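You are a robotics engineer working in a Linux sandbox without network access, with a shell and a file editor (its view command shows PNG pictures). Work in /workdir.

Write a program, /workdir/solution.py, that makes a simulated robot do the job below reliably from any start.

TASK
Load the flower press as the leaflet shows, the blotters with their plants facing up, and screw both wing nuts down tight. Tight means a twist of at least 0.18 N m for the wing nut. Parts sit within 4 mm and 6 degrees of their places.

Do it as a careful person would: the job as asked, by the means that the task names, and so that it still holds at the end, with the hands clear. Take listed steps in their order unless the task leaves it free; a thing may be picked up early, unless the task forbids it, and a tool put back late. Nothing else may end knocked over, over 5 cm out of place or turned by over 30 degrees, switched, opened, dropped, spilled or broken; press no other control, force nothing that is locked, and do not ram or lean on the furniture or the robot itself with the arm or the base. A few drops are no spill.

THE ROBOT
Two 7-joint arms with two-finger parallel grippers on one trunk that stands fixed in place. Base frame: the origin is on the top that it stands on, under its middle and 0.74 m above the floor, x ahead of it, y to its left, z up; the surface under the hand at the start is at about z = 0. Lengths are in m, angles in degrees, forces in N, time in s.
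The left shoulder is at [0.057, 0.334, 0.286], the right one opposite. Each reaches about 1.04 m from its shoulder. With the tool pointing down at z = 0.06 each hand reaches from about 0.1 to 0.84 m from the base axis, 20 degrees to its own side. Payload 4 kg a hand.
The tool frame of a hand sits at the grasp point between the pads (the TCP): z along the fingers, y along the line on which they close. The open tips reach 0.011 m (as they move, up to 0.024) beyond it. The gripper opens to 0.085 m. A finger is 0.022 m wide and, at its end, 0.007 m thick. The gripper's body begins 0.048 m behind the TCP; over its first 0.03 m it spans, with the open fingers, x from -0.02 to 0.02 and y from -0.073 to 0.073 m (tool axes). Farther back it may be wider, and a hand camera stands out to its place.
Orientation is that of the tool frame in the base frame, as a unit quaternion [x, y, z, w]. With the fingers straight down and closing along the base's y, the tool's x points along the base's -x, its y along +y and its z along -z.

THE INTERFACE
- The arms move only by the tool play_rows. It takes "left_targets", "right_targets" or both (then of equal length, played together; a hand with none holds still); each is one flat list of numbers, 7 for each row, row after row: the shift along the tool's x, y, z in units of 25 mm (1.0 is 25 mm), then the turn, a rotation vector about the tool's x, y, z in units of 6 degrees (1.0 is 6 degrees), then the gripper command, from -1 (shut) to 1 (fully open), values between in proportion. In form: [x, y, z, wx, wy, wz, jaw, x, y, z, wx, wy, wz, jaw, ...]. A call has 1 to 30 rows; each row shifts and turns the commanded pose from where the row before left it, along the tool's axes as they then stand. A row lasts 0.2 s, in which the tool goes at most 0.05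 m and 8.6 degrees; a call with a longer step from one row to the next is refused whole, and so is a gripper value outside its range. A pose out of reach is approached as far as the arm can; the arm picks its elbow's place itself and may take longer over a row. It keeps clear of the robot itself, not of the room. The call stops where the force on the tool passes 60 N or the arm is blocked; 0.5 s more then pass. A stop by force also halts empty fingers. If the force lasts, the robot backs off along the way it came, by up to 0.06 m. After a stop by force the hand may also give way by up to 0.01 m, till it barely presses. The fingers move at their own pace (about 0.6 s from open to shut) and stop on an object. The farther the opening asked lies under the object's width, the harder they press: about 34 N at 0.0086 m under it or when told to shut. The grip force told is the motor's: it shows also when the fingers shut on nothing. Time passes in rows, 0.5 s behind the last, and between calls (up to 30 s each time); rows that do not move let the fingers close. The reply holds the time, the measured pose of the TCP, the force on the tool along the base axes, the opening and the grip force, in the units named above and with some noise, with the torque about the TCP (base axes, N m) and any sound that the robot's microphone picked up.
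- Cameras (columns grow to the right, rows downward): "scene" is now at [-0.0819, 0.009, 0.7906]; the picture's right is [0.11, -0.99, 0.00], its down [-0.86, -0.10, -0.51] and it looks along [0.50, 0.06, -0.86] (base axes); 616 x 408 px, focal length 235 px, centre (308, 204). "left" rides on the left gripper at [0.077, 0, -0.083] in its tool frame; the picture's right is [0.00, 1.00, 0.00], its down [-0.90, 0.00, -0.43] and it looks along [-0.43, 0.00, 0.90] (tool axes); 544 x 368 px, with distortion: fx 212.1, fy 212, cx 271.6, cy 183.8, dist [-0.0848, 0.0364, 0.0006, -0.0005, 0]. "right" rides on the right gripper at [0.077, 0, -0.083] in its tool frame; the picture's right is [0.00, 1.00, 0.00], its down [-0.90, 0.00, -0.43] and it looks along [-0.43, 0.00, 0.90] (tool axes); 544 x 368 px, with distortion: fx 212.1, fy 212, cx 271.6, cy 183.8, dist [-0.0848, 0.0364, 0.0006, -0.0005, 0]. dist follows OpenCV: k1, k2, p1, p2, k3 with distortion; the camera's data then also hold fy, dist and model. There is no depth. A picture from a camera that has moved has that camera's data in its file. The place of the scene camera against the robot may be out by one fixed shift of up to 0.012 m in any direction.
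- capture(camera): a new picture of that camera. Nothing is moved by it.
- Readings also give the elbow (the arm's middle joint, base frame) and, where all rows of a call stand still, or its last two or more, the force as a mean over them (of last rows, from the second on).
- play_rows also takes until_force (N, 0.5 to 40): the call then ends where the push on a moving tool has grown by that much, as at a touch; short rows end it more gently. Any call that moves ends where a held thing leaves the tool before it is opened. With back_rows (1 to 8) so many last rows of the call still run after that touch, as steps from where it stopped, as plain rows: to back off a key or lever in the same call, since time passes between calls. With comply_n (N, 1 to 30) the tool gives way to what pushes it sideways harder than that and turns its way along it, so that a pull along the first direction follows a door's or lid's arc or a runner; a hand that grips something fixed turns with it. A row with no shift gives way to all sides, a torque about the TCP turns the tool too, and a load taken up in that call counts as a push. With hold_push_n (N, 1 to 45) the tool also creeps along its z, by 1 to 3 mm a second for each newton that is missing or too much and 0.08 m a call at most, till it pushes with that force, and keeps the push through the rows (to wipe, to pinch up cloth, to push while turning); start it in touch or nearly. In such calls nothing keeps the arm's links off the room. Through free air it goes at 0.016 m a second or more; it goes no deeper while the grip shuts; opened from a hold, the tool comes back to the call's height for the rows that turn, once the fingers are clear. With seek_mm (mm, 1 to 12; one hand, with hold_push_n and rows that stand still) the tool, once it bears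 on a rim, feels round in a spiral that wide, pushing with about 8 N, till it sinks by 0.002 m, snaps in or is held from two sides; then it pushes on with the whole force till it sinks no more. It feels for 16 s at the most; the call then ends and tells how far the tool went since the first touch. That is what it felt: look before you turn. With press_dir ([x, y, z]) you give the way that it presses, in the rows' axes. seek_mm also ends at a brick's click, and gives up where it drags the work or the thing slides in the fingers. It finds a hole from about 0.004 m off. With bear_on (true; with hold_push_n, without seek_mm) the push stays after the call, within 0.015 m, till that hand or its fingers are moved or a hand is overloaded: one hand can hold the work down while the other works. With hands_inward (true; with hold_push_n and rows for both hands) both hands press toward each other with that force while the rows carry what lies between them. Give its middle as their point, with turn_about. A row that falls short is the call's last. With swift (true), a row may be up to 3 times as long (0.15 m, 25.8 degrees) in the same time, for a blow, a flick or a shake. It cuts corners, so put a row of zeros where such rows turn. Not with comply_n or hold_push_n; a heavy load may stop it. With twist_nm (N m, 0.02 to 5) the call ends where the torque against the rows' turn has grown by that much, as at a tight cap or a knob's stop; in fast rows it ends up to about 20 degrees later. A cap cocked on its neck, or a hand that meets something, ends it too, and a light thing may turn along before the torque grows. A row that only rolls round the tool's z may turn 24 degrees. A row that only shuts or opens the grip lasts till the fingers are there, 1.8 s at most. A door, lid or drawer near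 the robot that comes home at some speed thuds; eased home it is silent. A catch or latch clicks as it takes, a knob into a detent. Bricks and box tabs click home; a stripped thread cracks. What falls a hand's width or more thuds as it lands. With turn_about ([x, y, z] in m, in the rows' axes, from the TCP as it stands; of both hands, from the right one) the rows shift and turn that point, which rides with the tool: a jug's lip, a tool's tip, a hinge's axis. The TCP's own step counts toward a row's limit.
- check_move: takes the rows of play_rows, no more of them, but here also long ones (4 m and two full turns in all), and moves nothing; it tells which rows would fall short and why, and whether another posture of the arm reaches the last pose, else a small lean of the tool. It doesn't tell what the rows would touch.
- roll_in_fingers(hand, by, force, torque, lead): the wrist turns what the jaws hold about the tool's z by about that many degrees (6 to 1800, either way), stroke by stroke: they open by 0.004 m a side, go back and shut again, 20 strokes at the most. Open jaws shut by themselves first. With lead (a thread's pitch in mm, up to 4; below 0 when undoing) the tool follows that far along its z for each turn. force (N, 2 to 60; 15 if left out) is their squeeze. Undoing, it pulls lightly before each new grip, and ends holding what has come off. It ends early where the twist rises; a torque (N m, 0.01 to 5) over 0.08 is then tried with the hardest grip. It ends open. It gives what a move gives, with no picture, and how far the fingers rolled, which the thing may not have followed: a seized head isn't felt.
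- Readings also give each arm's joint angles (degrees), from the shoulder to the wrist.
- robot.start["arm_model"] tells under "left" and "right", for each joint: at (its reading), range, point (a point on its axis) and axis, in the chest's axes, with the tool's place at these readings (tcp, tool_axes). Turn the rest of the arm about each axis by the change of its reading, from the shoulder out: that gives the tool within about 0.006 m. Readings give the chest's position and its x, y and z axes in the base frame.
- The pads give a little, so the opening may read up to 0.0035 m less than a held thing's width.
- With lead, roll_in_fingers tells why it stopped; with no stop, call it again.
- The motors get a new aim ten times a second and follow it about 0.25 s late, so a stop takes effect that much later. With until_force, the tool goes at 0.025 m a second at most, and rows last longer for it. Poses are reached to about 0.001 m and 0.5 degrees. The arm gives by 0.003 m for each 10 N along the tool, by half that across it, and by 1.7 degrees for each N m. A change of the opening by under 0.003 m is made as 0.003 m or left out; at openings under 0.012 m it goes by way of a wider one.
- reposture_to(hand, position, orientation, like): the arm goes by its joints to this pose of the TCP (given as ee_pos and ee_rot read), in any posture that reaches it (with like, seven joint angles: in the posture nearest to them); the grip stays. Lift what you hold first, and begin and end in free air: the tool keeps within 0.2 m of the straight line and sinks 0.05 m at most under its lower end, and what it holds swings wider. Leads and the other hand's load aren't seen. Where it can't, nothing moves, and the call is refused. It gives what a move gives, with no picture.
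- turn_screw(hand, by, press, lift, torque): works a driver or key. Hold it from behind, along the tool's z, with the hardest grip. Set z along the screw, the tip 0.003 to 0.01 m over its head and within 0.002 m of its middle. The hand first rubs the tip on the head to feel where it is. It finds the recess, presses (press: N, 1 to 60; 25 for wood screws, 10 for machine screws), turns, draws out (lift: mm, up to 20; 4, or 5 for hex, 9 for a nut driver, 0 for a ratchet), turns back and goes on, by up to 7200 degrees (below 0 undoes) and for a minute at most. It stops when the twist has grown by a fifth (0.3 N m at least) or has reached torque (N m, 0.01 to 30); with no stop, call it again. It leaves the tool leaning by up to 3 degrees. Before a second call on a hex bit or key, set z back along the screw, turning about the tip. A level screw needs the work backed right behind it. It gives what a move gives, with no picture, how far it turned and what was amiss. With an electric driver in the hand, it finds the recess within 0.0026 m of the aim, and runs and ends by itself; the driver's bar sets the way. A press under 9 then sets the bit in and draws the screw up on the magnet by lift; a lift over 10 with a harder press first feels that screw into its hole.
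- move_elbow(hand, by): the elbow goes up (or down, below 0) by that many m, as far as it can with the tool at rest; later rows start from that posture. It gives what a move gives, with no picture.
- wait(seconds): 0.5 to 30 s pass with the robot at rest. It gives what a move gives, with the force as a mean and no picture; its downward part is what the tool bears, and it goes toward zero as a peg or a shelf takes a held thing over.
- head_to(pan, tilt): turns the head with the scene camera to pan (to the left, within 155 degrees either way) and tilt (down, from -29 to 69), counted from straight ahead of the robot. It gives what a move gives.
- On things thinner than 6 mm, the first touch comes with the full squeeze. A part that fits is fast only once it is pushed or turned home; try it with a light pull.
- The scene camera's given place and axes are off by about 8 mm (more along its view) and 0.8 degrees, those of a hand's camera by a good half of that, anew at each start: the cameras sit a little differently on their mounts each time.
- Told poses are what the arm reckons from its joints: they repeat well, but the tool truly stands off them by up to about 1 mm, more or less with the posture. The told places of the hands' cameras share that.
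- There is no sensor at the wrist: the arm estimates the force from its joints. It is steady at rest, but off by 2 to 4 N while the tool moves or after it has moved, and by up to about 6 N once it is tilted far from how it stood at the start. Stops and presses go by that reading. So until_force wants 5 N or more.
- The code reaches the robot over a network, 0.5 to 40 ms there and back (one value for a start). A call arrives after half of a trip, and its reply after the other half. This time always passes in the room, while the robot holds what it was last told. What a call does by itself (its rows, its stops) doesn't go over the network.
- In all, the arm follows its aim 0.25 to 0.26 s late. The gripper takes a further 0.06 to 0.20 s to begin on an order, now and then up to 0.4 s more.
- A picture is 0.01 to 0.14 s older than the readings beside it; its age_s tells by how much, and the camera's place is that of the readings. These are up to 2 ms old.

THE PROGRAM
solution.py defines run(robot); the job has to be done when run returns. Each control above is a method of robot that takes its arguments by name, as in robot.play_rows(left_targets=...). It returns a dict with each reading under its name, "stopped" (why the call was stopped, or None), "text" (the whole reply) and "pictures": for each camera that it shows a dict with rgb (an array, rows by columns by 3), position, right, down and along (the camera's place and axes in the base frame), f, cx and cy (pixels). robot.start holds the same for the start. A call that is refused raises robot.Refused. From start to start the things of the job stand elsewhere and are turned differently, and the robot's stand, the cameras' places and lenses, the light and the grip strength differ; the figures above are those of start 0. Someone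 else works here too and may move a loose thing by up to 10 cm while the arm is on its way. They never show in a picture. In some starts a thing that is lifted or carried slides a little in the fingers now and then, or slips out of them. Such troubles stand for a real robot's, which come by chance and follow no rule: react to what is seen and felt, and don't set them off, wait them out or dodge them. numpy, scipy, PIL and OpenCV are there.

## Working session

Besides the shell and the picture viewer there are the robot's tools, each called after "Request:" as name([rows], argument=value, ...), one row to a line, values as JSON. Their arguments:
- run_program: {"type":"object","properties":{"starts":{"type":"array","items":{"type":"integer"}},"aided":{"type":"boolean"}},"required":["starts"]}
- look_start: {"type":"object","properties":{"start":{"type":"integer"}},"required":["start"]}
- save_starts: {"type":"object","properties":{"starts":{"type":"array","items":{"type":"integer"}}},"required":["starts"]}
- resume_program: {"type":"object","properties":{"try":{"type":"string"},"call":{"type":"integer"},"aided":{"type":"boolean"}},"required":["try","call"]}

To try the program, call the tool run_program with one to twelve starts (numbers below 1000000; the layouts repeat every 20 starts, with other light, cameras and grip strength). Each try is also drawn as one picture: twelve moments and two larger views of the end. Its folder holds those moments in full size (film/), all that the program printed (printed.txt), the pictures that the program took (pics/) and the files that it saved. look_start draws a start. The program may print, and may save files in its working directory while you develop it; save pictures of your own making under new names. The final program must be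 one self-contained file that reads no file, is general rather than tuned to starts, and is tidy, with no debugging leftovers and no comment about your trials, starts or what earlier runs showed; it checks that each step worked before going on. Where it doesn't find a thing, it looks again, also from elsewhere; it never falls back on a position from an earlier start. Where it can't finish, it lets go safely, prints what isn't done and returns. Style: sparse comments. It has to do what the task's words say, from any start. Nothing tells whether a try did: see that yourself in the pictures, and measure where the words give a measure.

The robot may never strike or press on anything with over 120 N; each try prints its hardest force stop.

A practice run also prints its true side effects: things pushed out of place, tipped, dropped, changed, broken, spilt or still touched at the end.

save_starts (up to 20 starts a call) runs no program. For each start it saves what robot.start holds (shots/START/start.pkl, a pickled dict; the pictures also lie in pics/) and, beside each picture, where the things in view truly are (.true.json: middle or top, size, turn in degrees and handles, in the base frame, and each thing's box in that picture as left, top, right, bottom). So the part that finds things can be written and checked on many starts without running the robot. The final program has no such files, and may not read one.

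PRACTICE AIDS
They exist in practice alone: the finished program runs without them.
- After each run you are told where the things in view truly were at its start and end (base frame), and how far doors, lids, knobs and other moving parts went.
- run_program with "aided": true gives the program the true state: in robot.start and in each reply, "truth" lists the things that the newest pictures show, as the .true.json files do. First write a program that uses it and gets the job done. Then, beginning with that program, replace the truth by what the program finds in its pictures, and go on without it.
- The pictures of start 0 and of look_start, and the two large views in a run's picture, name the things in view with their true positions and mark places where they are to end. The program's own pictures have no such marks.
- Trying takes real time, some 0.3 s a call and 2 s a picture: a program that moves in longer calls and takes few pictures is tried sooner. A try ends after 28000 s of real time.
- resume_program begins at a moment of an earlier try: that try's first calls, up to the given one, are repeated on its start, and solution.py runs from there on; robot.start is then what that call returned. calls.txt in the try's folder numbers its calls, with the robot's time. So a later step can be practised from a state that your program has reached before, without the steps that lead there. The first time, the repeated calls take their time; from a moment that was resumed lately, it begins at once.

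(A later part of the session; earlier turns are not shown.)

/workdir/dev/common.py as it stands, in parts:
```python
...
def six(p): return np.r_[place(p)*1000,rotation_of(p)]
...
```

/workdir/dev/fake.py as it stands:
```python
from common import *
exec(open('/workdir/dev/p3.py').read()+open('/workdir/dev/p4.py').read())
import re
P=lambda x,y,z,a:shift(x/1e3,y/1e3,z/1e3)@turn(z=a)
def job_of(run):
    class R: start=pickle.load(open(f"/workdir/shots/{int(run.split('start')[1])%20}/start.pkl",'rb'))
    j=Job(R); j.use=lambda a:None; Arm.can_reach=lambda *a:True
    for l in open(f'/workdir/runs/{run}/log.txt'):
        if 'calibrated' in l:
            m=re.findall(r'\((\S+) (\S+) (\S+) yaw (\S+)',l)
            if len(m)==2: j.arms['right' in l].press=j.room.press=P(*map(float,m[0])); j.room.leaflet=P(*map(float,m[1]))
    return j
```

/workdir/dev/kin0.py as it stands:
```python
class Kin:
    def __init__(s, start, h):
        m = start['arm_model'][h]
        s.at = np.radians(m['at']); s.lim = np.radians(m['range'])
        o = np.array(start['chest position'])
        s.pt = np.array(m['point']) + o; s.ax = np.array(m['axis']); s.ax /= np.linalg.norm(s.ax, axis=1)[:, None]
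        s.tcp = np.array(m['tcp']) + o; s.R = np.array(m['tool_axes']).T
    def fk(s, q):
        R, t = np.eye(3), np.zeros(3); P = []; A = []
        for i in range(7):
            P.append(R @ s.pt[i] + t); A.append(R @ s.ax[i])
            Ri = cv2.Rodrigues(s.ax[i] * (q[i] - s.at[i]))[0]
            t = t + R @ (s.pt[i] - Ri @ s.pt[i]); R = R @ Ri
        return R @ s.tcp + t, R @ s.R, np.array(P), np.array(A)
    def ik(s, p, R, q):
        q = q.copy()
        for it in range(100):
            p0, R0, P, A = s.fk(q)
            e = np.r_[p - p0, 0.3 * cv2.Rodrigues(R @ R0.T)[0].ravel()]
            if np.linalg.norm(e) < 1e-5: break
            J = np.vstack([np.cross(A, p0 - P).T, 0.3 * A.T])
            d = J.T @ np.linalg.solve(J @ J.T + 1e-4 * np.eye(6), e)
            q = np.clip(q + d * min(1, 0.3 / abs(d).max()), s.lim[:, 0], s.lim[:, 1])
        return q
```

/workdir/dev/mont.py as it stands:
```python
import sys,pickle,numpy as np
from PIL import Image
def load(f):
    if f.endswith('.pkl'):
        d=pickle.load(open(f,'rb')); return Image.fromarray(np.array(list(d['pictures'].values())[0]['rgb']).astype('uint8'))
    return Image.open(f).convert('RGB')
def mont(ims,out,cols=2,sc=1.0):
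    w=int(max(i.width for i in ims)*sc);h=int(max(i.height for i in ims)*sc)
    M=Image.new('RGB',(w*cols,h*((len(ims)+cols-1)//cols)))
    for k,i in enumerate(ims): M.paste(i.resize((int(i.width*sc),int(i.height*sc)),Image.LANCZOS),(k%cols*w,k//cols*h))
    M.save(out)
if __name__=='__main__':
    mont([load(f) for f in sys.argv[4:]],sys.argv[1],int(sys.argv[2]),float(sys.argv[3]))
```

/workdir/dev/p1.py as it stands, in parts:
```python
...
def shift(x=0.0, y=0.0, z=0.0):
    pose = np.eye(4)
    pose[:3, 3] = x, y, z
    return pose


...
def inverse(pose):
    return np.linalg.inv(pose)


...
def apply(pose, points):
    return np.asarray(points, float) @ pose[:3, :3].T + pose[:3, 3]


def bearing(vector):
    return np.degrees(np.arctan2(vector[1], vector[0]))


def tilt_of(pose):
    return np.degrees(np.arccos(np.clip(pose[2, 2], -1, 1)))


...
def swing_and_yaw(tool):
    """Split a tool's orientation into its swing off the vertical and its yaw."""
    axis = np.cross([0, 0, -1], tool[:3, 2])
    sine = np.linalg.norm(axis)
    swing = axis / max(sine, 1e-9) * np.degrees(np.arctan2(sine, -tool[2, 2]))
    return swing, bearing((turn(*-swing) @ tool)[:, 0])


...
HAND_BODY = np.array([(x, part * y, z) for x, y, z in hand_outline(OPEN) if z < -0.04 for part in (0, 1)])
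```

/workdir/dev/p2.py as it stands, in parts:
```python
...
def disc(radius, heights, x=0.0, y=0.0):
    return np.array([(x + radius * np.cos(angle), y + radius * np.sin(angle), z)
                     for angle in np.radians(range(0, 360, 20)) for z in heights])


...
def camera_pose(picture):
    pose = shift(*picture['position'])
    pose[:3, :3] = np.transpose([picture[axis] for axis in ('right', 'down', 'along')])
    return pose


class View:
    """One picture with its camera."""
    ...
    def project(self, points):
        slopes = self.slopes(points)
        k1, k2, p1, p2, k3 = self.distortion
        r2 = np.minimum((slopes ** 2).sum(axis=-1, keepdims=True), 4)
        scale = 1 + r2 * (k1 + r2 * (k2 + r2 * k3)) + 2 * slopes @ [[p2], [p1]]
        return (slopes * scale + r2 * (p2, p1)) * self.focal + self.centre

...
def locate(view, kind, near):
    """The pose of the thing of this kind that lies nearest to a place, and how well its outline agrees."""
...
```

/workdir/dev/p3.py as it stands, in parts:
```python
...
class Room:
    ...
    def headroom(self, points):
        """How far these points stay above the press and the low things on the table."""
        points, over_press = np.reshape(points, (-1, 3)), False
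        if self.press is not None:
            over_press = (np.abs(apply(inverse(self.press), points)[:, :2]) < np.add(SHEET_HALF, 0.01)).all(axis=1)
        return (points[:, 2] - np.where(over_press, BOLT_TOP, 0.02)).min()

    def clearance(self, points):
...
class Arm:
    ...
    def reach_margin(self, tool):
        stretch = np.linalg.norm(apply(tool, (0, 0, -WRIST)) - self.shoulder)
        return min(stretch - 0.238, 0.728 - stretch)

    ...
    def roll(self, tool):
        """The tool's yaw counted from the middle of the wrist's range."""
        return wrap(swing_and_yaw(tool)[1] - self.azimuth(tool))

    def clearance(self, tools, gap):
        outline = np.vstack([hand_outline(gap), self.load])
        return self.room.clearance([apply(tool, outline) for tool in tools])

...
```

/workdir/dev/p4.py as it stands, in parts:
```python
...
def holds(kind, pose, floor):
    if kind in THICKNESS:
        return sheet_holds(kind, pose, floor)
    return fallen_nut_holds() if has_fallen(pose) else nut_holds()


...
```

```bash
cd /workdir/runs/037_start1012; ls pics/*.png | sed 's/pics.//' | tr '\n' ' '; cat pics/$(ls pics | grep json | tail -1); echo; grep capture calls.txt | tr '\n' ';'; cat /workdir/dev/common.py; cd /workdir/dev; ./L 038_start1012 'top board|STEP|reseat|calibrated' | tail -32
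```

```text
000_left.png 000_right.png 000_scene.png 015_scene.png 024_left.png 029_left.png 035_left.png 041_left.png 056_right.png 062_right.png 068_right.png 074_right.png 081_right.png 092_right.png 099_right.png 104_right.png 121_right.png 129_right.png 135_right.png 143_right.png 150_right.png 155_right.png 161_right.png 169_right.png 175_right.png 186_right.png 193_right.png 197_right.png 214_right.png 221_right.png 228_right.png 238_right.png 245_right.png 249_right.png 265_right.png 273_right.png 290_left.png 297_left.png 304_left.png 308_left.png 314_left.png 322_left.png 328_left.png 338_left.png 344_left.png 358_right.png 375_right.png 381_right.png 394_right.png 398_right.png 405_right.png 415_right.png 421_right.png 434_right.png 438_right.png 445_right.png 458_right.png 464_right.png 477_right.png 481_right.png 487_right.png 494_right.png 510_right.png 516_right.png 529_right.png 533_right.png 547_left.png 553_left.png 560_left.png 566_left.png 572_left.png 585_left.png 591_left.png 605_left.png 609_left.png 615_left.png 631_right.png 637_right.png 645_right.png 651_right.png {"position": [0.1707, 0.1282, 0.1896], "right": [0.7371, -0.6756, 0.018], "down": [-0.5593, -0.5948, 0.5775], "along": [-0.3795, -0.4357, -0.8162], "f": 212.1, "cx": 271.6, "cy": 183.8, "fy": 212.0, "dist": [-0.0848, 0.0364, 0.0006, -0.0005, 0], "model": "radial", "age_s": 0.042}
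12 24.9 s capture;19 38.2 s capture;24 43.1 s capture;29 48.5 s capture;34 54.0 s capture;45 76.3 s capture;50 81.7 s capture;55 87.5 s capture;60 92.7 s capture;66 99.2 s capture;76 106.9 s capture;82 114.5 s capture;86 119.4 s capture;101 132.2 s capture;108 140.3 s capture;114 145.5 s capture;121 150.4 s capture;127 158.2 s capture;131 163.1 s capture;137 168.0 s capture;144 176.0 s capture;150 181.7 s capture;160 189.4 s capture;166 197.4 s capture;170 202.5 s capture;185 215.3 s capture;192 222.9 s capture;198 228.8 s capture;208 236.8 s capture;214 244.9 s capture;218 249.6 s capture;233 262.7 s capture;240 270.7 s capture;255 302.6 s capture;262 307.8 s capture;268 315.9 s capture;272 320.8 s capture;278 325.7 s capture;285 333.4 s capture;291 339.1 s capture;301 347.5 s capture;306 351.5 s capture;319 382.1 s capture;335 401.3 s capture;341 409.6 s capture;353 428.5 s capture;357 436.5 s capture;363 443.4 s capture;373 452.3 s capture;379 460.3 s capture;391 478.4 s capture;395 486.4 s capture;401 493.6 s capture;414 504.8 s capture;420 512.6 s capture;432 531.2 s capture;436 539.8 s capture;442 546.8 s capture;448 554.7 s capture;464 571.9 s capture;470 580.0 s capture;482 598.2 s capture;486 606.2 s capture;499 629.9 s capture;505 639.2 s capture;512 644.9 s capture;517 648.9 s capture;523 657.6 s capture;536 672.5 s capture;542 680.6 s capture;555 703.0 s capture;559 712.0 s capture;565 716.7 s capture;580 748.4 s capture;586 755.3 s capture;593 764.0 s capture;599 771.8 s capture;import sys,pickle,json,glob,numpy as np,cv2
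sys.path.insert(0,'/workdir/dev')
from mont import mont
from PIL import Image, ImageDraw
def proj(p,pts):
    R=np.array([p['right'],p['down'],p['along']]); c=(np.array(pts,float).reshape(-1,3)-p['position'])@R.T
    K=np.array([[p['f'],0,p['cx']],[0,p.get('fy',p['f']),p['cy']],[0,0,1]])
    return cv2.projectPoints(c,np.zeros(3),np.zeros(3),K,np.array(p.get('dist',[0]*5),float))[0].reshape(-1,2),c[:,2]
def data(s): return pickle.load(open(f'/workdir/runs/011_start{s}/data.pkl','rb'))
STARTS=(0,2,9,10,13,18)
exec(open('/workdir/dev/p1.py').read()+'\n'+open('/workdir/dev/p2.py').read())
np.set_printoptions(precision=2,suppress=True,linewidth=170)
KIND={'corrugated card':'card','daisy blotter':'daisy blotter','fern blotter':'fern blotter','press top board':'top board','wing nut':'wing nut','press bottom board':'press','flower press leaflet':'leaflet'}
def tpose(t):
    k=KIND[t['name']]; z=t['centre'][2]+THICKNESS[k]/2 if k in THICKNESS else 0
    if k in THICKNESS and t['tilt']==0: z=t['foot_top_z'][1]
    return shift(*t['centre'][:2],z)@turn(z=t['yaw'])
def six(p): return np.r_[place(p)*1000,rotation_of(p)]
def draw(view,items,sc=3,crop=None,label=''):
    im=cv2.resize(view.rgb.clip(0,255).astype('uint8'),None,fx=sc,fy=sc,interpolation=cv2.INTER_CUBIC); allp=[]
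    for pose,parts in items:
        if not len(parts): continue
        pts,n=view.outline(pose,parts); px=(view.project(apply(pose,pts))+.5)*sc-.5; allp+=list(px)
        for p in px: cv2.circle(im,(int(round(p[0])),int(round(p[1]))),1,(0,0,255),-1)
    im=Image.fromarray(im)
    if crop and allp:
        c=(np.min(allp,0)+np.max(allp,0))/2; im=im.crop((c[0]-crop[0]/2,c[1]-crop[1]/2,c[0]+crop[0]/2,c[1]+crop[1]/2))
    ImageDraw.Draw(im).text((5,5),label,fill=(255,0,0))
    return im
def views(run):
    return pickle.load(open(glob.glob(f'/workdir/runs/{run}/views.pkl')[0],'rb'))
def mkview(d,tc=None):
    return View(d['picture'],d['mount'],tc if tc is not None else np.log([140,160,120.]),d['tool'])
 0.0 STEP call 0
 54.5 calibrated left 0.95 (330.6 10.3 0.0 yaw 89.8 tilt 0.0) [ 5.65 1.22 -1.15 -0.3 -0.27 0.22] leaflet (585.6 -15.0 0.0 yaw -89.3 tilt 0.0)
 94.9 calibrated right 0.93 (330.2 10.2 0.0 yaw 90.1 tilt 0.0) [-1.15 1.38 -2.03 0.09 0.18 0.51] leaflet (585.3 -15.7 0.0 yaw -89.3 tilt 0.0)
 94.9 STEP card call 62
 122.6 reseat [-0.12 -0.05 -0.5 0.22 0.29 -0.17] TRUE card [0.387, -0.27, 0.107] yaw -102.0 tilt 0 z [0.105, 0.109]
 145.8 STEP daisy blotter call 113
 167.2 reseat [-1.06 -0.17 -0.75 -0.09 0.13 0.06] TRUE daisy blotter [0.299, -0.251, 0.108] yaw -102.0 tilt 0 z [0.106, 0.109]
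 190.3 STEP card call 158
 238.4 reseat [-0.4 -0.01 -0.63 0.25 -0.45 -0.08] TRUE card [0.211, -0.233, 0.107] yaw -102.0 tilt 0 z [0.105, 0.109]
 265.9 STEP fern blotter call 215
 287.9 reseat [-0.71 -0.24 -1.39 -0.02 -0.6 -0.28] TRUE fern blotter [0.331, 0.289, 0.106] yaw -98.0 tilt 0 z [0.105, 0.108]
 306.0 STEP card call 254
 351.5 reseat [-0.37 0.14 0.06 0.22 -0.04 0.07] TRUE card [0.242, 0.301, 0.107] yaw -98.0 tilt 0 z [0.105, 0.11]
 369.2 STEP top board call 300
 374.7 locate top board (168.0 35.9 13.3 yaw 49.5 tilt 0.5) q 1.00 TRUE board [0.168, 0.035, 0.006] yaw -131.0 tilt 0 z [0.0, 0.012]
 388.3 grasp top board True q 0.91 [-0.39 -0.12 -0. 0. -0. -0.04]
 390.9 reseat [-0.37 -0.06 -1.33 -0.12 0.47 0.12] TRUE board [0.168, 0.035, 0.102] yaw -130.0 tilt 0 z [0.096, 0.108]
 407.5 on_top top board True q 0.87
 407.5 STEP -1 call 339
 695.7 STEP 1 call 474
```

```bash
cd /workdir/runs/037_start1012/pics; python3 /workdir/dev/mont.py /tmp/m.png 3 0.95 338_left.png 344_left.png 358_right.png 375_right.png 381_right.png 394_right.png 398_right.png 405_right.png 415_right.png 421_right.png 434_right.png 438_right.png; sed -n 300,372p ../calls.txt | tr '\n' ';'
```

```text
300 347.5 s wait;301 347.5 s capture;302 348.6 s play_rows;303 349.7 s play_rows;304 350.5 s move_elbow;305 351.5 s wait;306 351.5 s capture;307 359.4 s play_rows;308 360.3 s move_elbow;309 367.6 s play_rows;310 368.7 s play_rows;311 369.5 s move_elbow;312 369.5 s check_move;313 369.6 s check_move;314 376.2 s play_rows;315 378.4 s play_rows;316 380.3 s play_rows;317 381.1 s move_elbow;318 382.1 s wait;319 382.1 s capture;320 388.9 s check_move;321 388.9 s check_move;322 390.4 s play_rows;323 391.3 s play_rows;324 392.3 s wait;325 393.1 s play_rows;326 394.0 s play_rows;327 395.0 s wait;328 395.7 s play_rows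;329 396.6 s play_rows;330 397.6 s wait;331 398.4 s play_rows;332 399.3 s play_rows;333 400.3 s wait;334 401.3 s wait;335 401.3 s capture;336 403.2 s play_rows;337 404.9 s play_rows;338 406.6 s play_rows;339 408.5 s play_rows;340 409.5 s wait;341 409.6 s capture;342 412.3 s wait;343 413.4 s play_rows;344 414.2 s move_elbow;345 416.8 s play_rows;346 419.4 s play_rows;347 421.1 s play_rows;348 423.0 s play_rows;349 424.3 s play_rows;350 426.7 s play_rows;351 427.5 s move_elbow;352 428.5 s wait;353 428.5 s capture;354 434.4 s play_rows;355 435.5 s move_elbow;356 436.5 s wait;357 436.5 s capture;358 436.9 s check_move;359 436.9 s check_move;360 441.5 s play_rows;361 442.4 s move_elbow;362 443.4 s wait;363 443.4 s capture;364 444.6 s check_move;365 444.6 s check_move;366 446.5 s play_rows;367 447.6 s play_rows;368 448.6 s wait;369 449.3 s play_rows;370 450.2 s play_rows;371 451.3 s wait;372 452.3 s wait;
```

View /tmp/m.png

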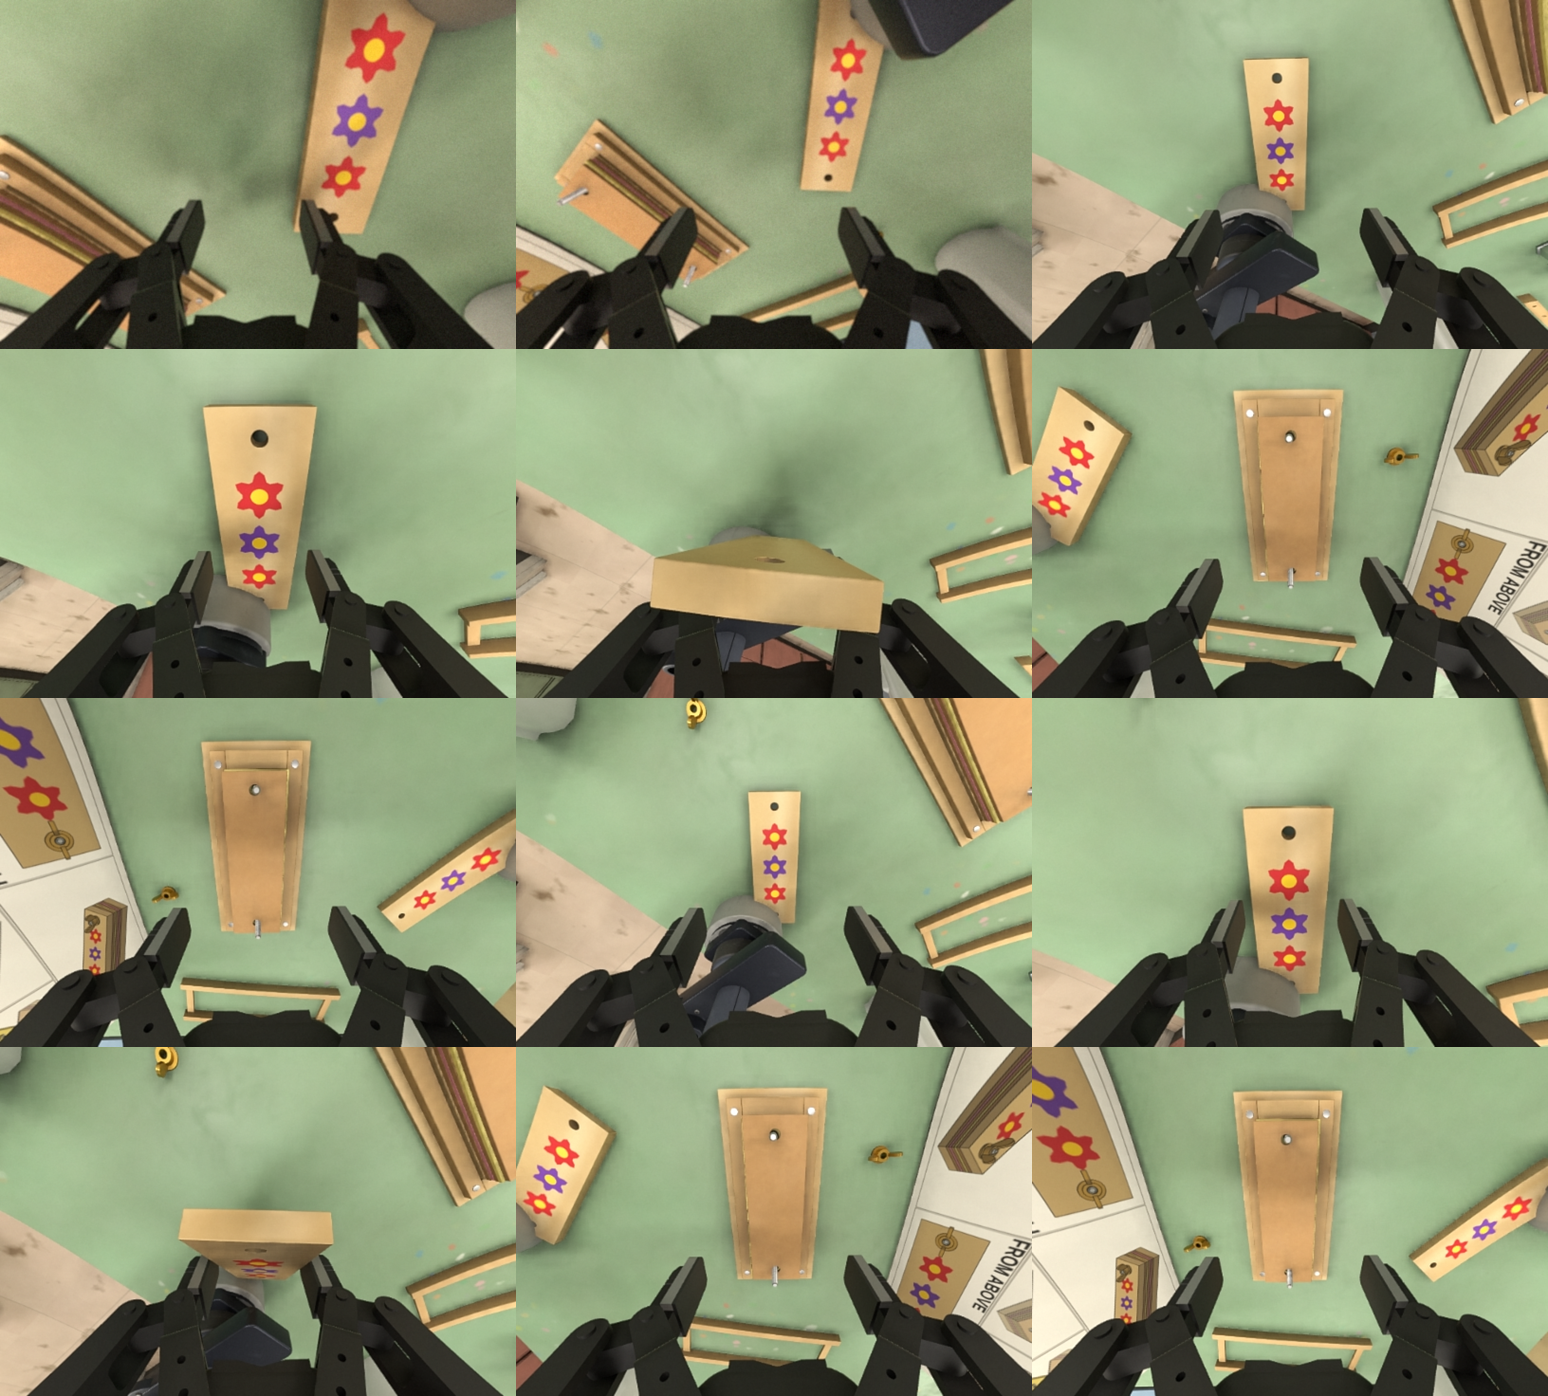

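```bash
cd /workdir/runs/037_start1011; paste <(ls pics/*.png | sed 's/pics.//' | tail -n +4) <(grep capture calls.txt) | sed -n 44,100p | awk '{printf "%s c%s %ss; ", $1,$2,$3}'
```

```text
1191_left.png c322 383.7s; 1197_left.png c329 391.5s; 1203_left.png c335 397.9s; 1209_left.png c345 405.6s; 1223_right.png c356 421.5s; 1229_right.png c362 426.6s; 1235_right.png c368 432.5s; 1241_right.png c374 440.5s; 1247_right.png c384 447.9s; 1253_right.png c408 475.9s; 1259_right.png c505 723.3s; 125_left.png c513 736.6s; 1265_right.png c521 749.6s; 1271_right.png c525 754.3s; 1277_right.png c532 760.1s; 1281_right.png c536 765.0s; 1285_right.png c540 769.6s; 1293_scene.png c546 775.4s; 1302_left.png c552 785.1s; 1306_scene.png c556 791.6s; 1312_left.png c562 798.0s; 1318_left.png c568 807.1s; 1324_left.png c574 813.8s; 1330_left.png c588 840.6s; 1334_left.png c594 845.9s; 133_left.png c600 854.6s; 1340_left.png c606 860.9s; 1346_left.png c612 870.1s; 1352_left.png c618 877.0s; 1365_right.png c624 885.3s; 1371_right.png c630 891.2s; 1378_right.png c636 901.5s; 1384_right.png c642 909.3s; 1390_right.png c646 914.4s; 1396_right.png c650 919.6s; 139_left.png c658 937.1s; 1402_right.png c666 950.3s; 1408_right.png c670 955.0s; 1414_right.png c676 958.7s; 1420_right.png c680 963.7s; 150_left.png c684 968.4s; 157_left.png c690 974.2s; 162_left.png c696 984.0s; 171_left.png c700 990.6s; 179_left.png c706 997.0s; 186_left.png c713 1007.0s; 193_left.png c720 1014.5s; 200_left.png c735 1042.3s; 204_left.png c741 1047.7s; 214_left.png c747 1056.5s; 222_left.png c753 1062.8s; 236_right.png c759 1072.0s; 253_right.png c765 1079.0s; 260_right.png c771 1087.2s; 264_right.png c777 1093.3s; 273_right.png c783 1103.5s; 281_right.png c789 1111.4s; 
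```

```bash
cd /workdir/runs/037_start1011; paste <(ls pics/*.png | sed 's/pics.//' | sort -n | tail -n +4) <(grep capture calls.txt) | sed -n 54,80p | awk '{printf "%s c%s %ss; ", $1,$2,$3}'; cd pics; python3 /workdir/dev/mont.py /tmp/m.png 3 0.95 $(ls *.png | sort -n | tail -n +4 | sed -n 55,66p)
```

```text
554_right.png c505 723.3s; 562_scene.png c513 736.6s; 570_left.png c521 749.6s; 574_scene.png c525 754.3s; 581_left.png c532 760.1s; 585_left.png c536 765.0s; 589_left.png c540 769.6s; 595_left.png c546 775.4s; 601_left.png c552 785.1s; 605_left.png c556 791.6s; 612_left.png c562 798.0s; 618_left.png c568 807.1s; 624_left.png c574 813.8s; 639_right.png c588 840.6s; 645_right.png c594 845.9s; 651_right.png c600 854.6s; 657_right.png c606 860.9s; 663_right.png c612 870.1s; 669_right.png c618 877.0s; 676_right.png c624 885.3s; 682_right.png c630 891.2s; 688_right.png c636 901.5s; 694_right.png c642 909.3s; 698_right.png c646 914.4s; 702_right.png c650 919.6s; 711_scene.png c658 937.1s; 719_left.png c666 950.3s; 
```

View /tmp/m.png

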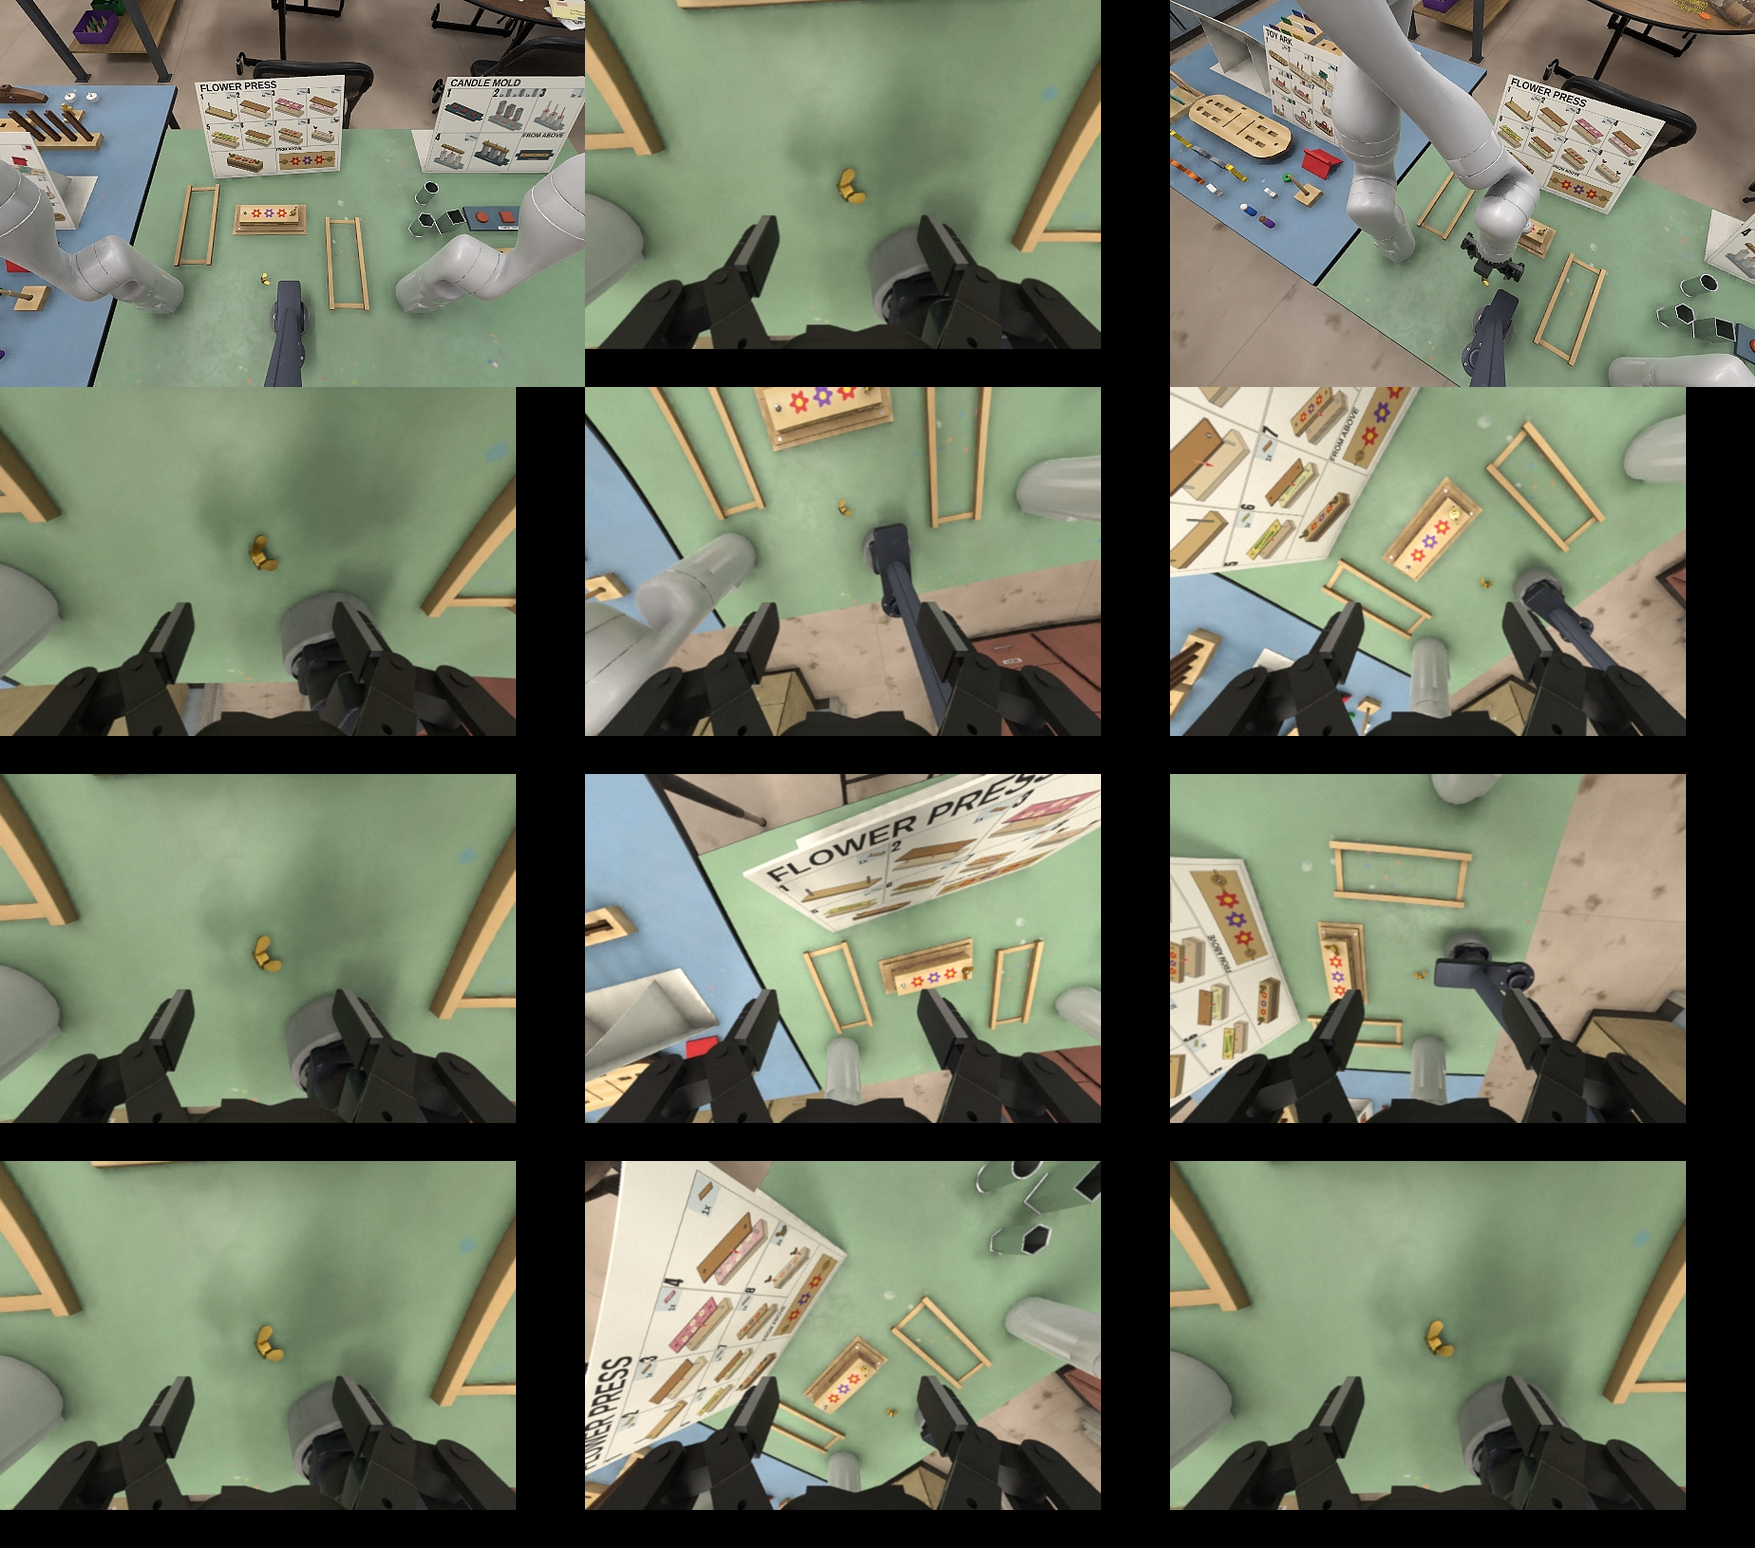

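```bash
cd /workdir/runs/037_start1011; sed -n 513,546p calls.txt | tr '\n' ';'; echo; cd /workdir/dev; cat > t_near.py <<'E'
from fake import *
def pic(run,name):
    p=json.load(open(f'/workdir/runs/{run}/pics/{name}.json')); p['rgb']=np.array(Image.open(f'/workdir/runs/{run}/pics/{name}.png').convert('RGB')); return p
def handview(j,run,name):
    p=pic(run,name); side=name.split('_')[1]; p0=pic(run,'000_'+side); a=j.arms[side=='right']
    rel=inverse(camera_pose(j.robot.start['pictures'][side]))@a.pose
    return View(p,np.eye(4),None,camera_pose(p)@rel)
if __name__=='__main__':
    j=job_of('038_start1011'); v=handview(j,'037_start1011','570_left')
    pose,q=locate(v,'wing nut',P(99,67,0,0)); print(six(pose),q,tilt_of(pose),bearing(pose[:,0]),bearing(pose[:,2]))
    for h in holds('wing nut',pose,0):
        g=pose@h.tool
        print(swing_and_yaw(g),[(round(a.reach_margin(g),3),round(a.roll(g)),round(a.clearance([g,shift(z=.09)@g],h.wide),3),round(j.room.headroom(apply(g,HAND_BODY)),3)) for a in j.arms])
E
python3 t_near.py
```

```text
513 736.6 s capture;514 737.1 s check_move;515 737.1 s check_move;516 743.6 s play_rows;517 745.2 s play_rows;518 747.7 s play_rows;519 748.5 s move_elbow;520 749.5 s wait;521 749.6 s capture;522 751.6 s play_rows;523 752.9 s play_rows;524 754.3 s head_to;525 754.3 s capture;526 754.8 s check_move;527 754.8 s check_move;528 756.3 s play_rows;529 757.6 s move_elbow;530 759.1 s play_rows;531 760.1 s wait;532 760.1 s capture;533 763.1 s play_rows;534 764.0 s move_elbow;535 765.0 s wait;536 765.0 s capture;537 767.8 s play_rows;538 768.6 s move_elbow;539 769.6 s wait;540 769.6 s capture;541 770.1 s check_move;542 770.1 s check_move;543 773.5 s play_rows;544 774.3 s move_elbow;545 775.3 s wait;546 775.4 s capture;
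[ 92.95  70.39   9.   113.66  19.95  12.71] 0.7291666666666666 115.0 19.90662982630496 -70.09337017369504
(array([-18.8 ,  -6.81,  -0.  ]), np.float64(-70.09337017369505)) [(np.float64(-0.063), 19, np.float64(-0.007), np.float64(0.044)), (np.float64(0.24), -160, np.float64(-0.007), np.float64(0.044))]
(array([-0.,  0.,  0.]), np.float64(-70.09337017369504)) [(np.float64(0.04), 12, np.float64(-0.011), np.float64(0.052)), (np.float64(0.155), -155, np.float64(-0.011), np.float64(0.052))]
(array([18.8 ,  6.81,  0.  ]), np.float64(-70.09337017369504)) [(np.float64(0.141), 9, np.float64(-0.009), np.float64(0.038)), (np.float64(0.062), -146, np.float64(-0.009), np.float64(0.038))]
(array([28.21, 10.21,  0.  ]), np.float64(-70.09337017369504)) [(np.float64(0.192), 8, np.float64(-0.011), np.float64(0.018)), (np.float64(0.019), -139, np.float64(-0.011), np.float64(0.018))]
(array([42.31, 15.32,  0.  ]), np.float64(-70.09337017369504)) [(np.float64(0.227), 7, np.float64(-0.01), np.float64(-0.015)), (np.float64(-0.025), -127, np.float64(-0.01), np.float64(-0.015))]
(array([51.71, 18.73,  0.  ]), np.float64(-70.09337017369504)) [(np.float64(0.185), 6, np.float64(-0.007), np.float64(-0.038)), (np.float64(-0.031), -117, np.float64(-0.007), np.float64(-0.038))]
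(array([-18.8 ,  -6.81,  -0.  ]), np.float64(109.90662982630496)) [(np.float64(-0.063), -161, np.float64(-0.007), np.float64(0.038)), (np.float64(0.24), 20, np.float64(-0.007), np.float64(0.038))]
(array([-0., -0., -0.]), np.float64(109.90662982630496)) [(np.float64(0.04), -168, np.float64(-0.011), np.float64(0.052)), (np.float64(0.155), 25, np.float64(-0.011), np.float64(0.052))]
(array([18.8 ,  6.81,  0.  ]), np.float64(109.90662982630496)) [(np.float64(0.141), -171, np.float64(-0.009), np.float64(0.044)), (np.float64(0.062), 34, np.float64(-0.009), np.float64(0.044))]
(array([28.21, 10.21,  0.  ]), np.float64(109.90662982630496)) [(np.float64(0.192), -172, np.float64(-0.011), np.float64(0.037)), (np.float64(0.019), 41, np.float64(-0.011), np.float64(0.037))]
(array([42.31, 15.32,  0.  ]), np.float64(109.90662982630496)) [(np.float64(0.227), -173, np.float64(-0.01), np.float64(0.024)), (np.float64(-0.025), 53, np.float64(-0.01), np.float64(0.024))]
(array([51.71, 18.73,  0.  ]), np.float64(109.90662982630496)) [(np.float64(0.185), -174, np.float64(-0.007), np.float64(0.014)), (np.float64(-0.031), 63, np.float64(-0.007), np.float64(0.014))]
```

```bash
cd /workdir/runs; python3 - <<'E'
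from PIL import Image
import sys; sys.path.insert(0,'/workdir/dev')
from mont import mont
L=[('037_start1012/pics/358_right.png',(150,150,370,368)),('037_start1012/pics/405_right.png',(130,150,350,368)),('037_start1011/pics/605_left.png',(220,100,440,318)),('037_start1012/pics/344_left.png',(300,0,520,218)),('037_start1011/pics/562_scene.png',(240,280,370,408)),('037_start1011/pics/585_left.png',(240,110,420,290))]
mont([Image.open(f).convert('RGB').crop(b).resize((520,520),Image.LANCZOS).point(lambda v:int(255*(v/255)**0.65)) for f,b in L],'/tmp/m.png',3,1)
E
```

```text
(no output)
```

View /tmp/m.png

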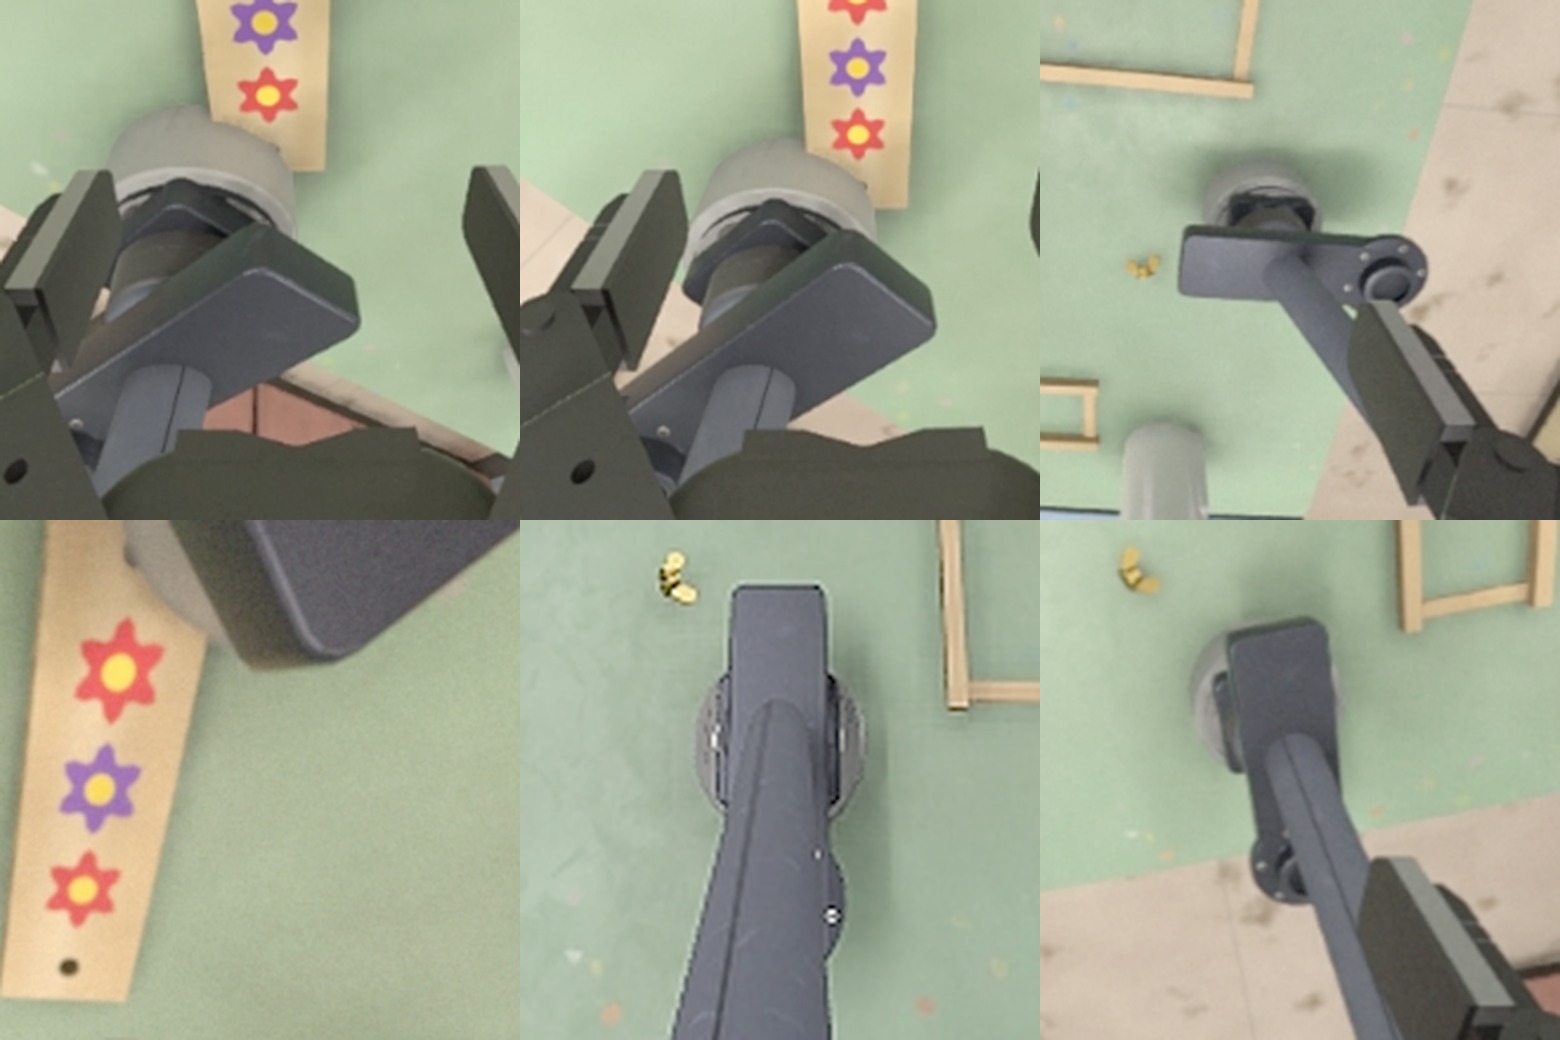

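```bash
cd /workdir/dev; cat reach.py; cat > t_neck.py <<'E'
from t_near import *
j=job_of('038_start1012'); j2=job_of('038_start1011')
V=[handview(j,'037_start1012',n) for n in ('358_right','375_right','405_right','344_left')]+[handview(j2,'037_start1011',n) for n in ('570_left','581_left','605_left','589_left','585_left')]
ims=[]
for v in V:
    im=cv2.resize((255*(v.rgb/255)**.65).astype('uint8'),None,fx=3,fy=3,interpolation=cv2.INTER_CUBIC)
    def line(p,c): cv2.polylines(im,[((v.project(np.array(p))+.5)*3).clip(-9000,9000).astype(np.int32)],True,c,1)
    for z,c in ((0.02,(255,0,0)),(0.04,(0,0,255)),(0.06,(255,0,255))): line(disc(0.047,[z]),c)
    line([(0.055,-.025,.14),(0.055,.025,.14),(-0.1,.025,.14),(-.1,-.025,.14)],(255,255,0))
    c=v.project(np.array([[0,0,0.06]]))[0]*3; ims.append(Image.fromarray(im).crop((c[0]-260,c[1]-260,c[0]+260,c[1]+260)))
mont(ims,'/tmp/m.png',3,1)
E
python3 t_neck.py
```

```text
exec(open('dev/base0.py').read()+open('dev/kin0.py').read())
st=pickle.load(open('shots/0/start.pkl','rb'))
for h,sy in(('left',1),('right',-1)):
  K=Kin(st,h)
  print(h,[ (np.round(K.fk(np.zeros(7))[i],4).tolist()) for i in (0,1,2,3)])
```

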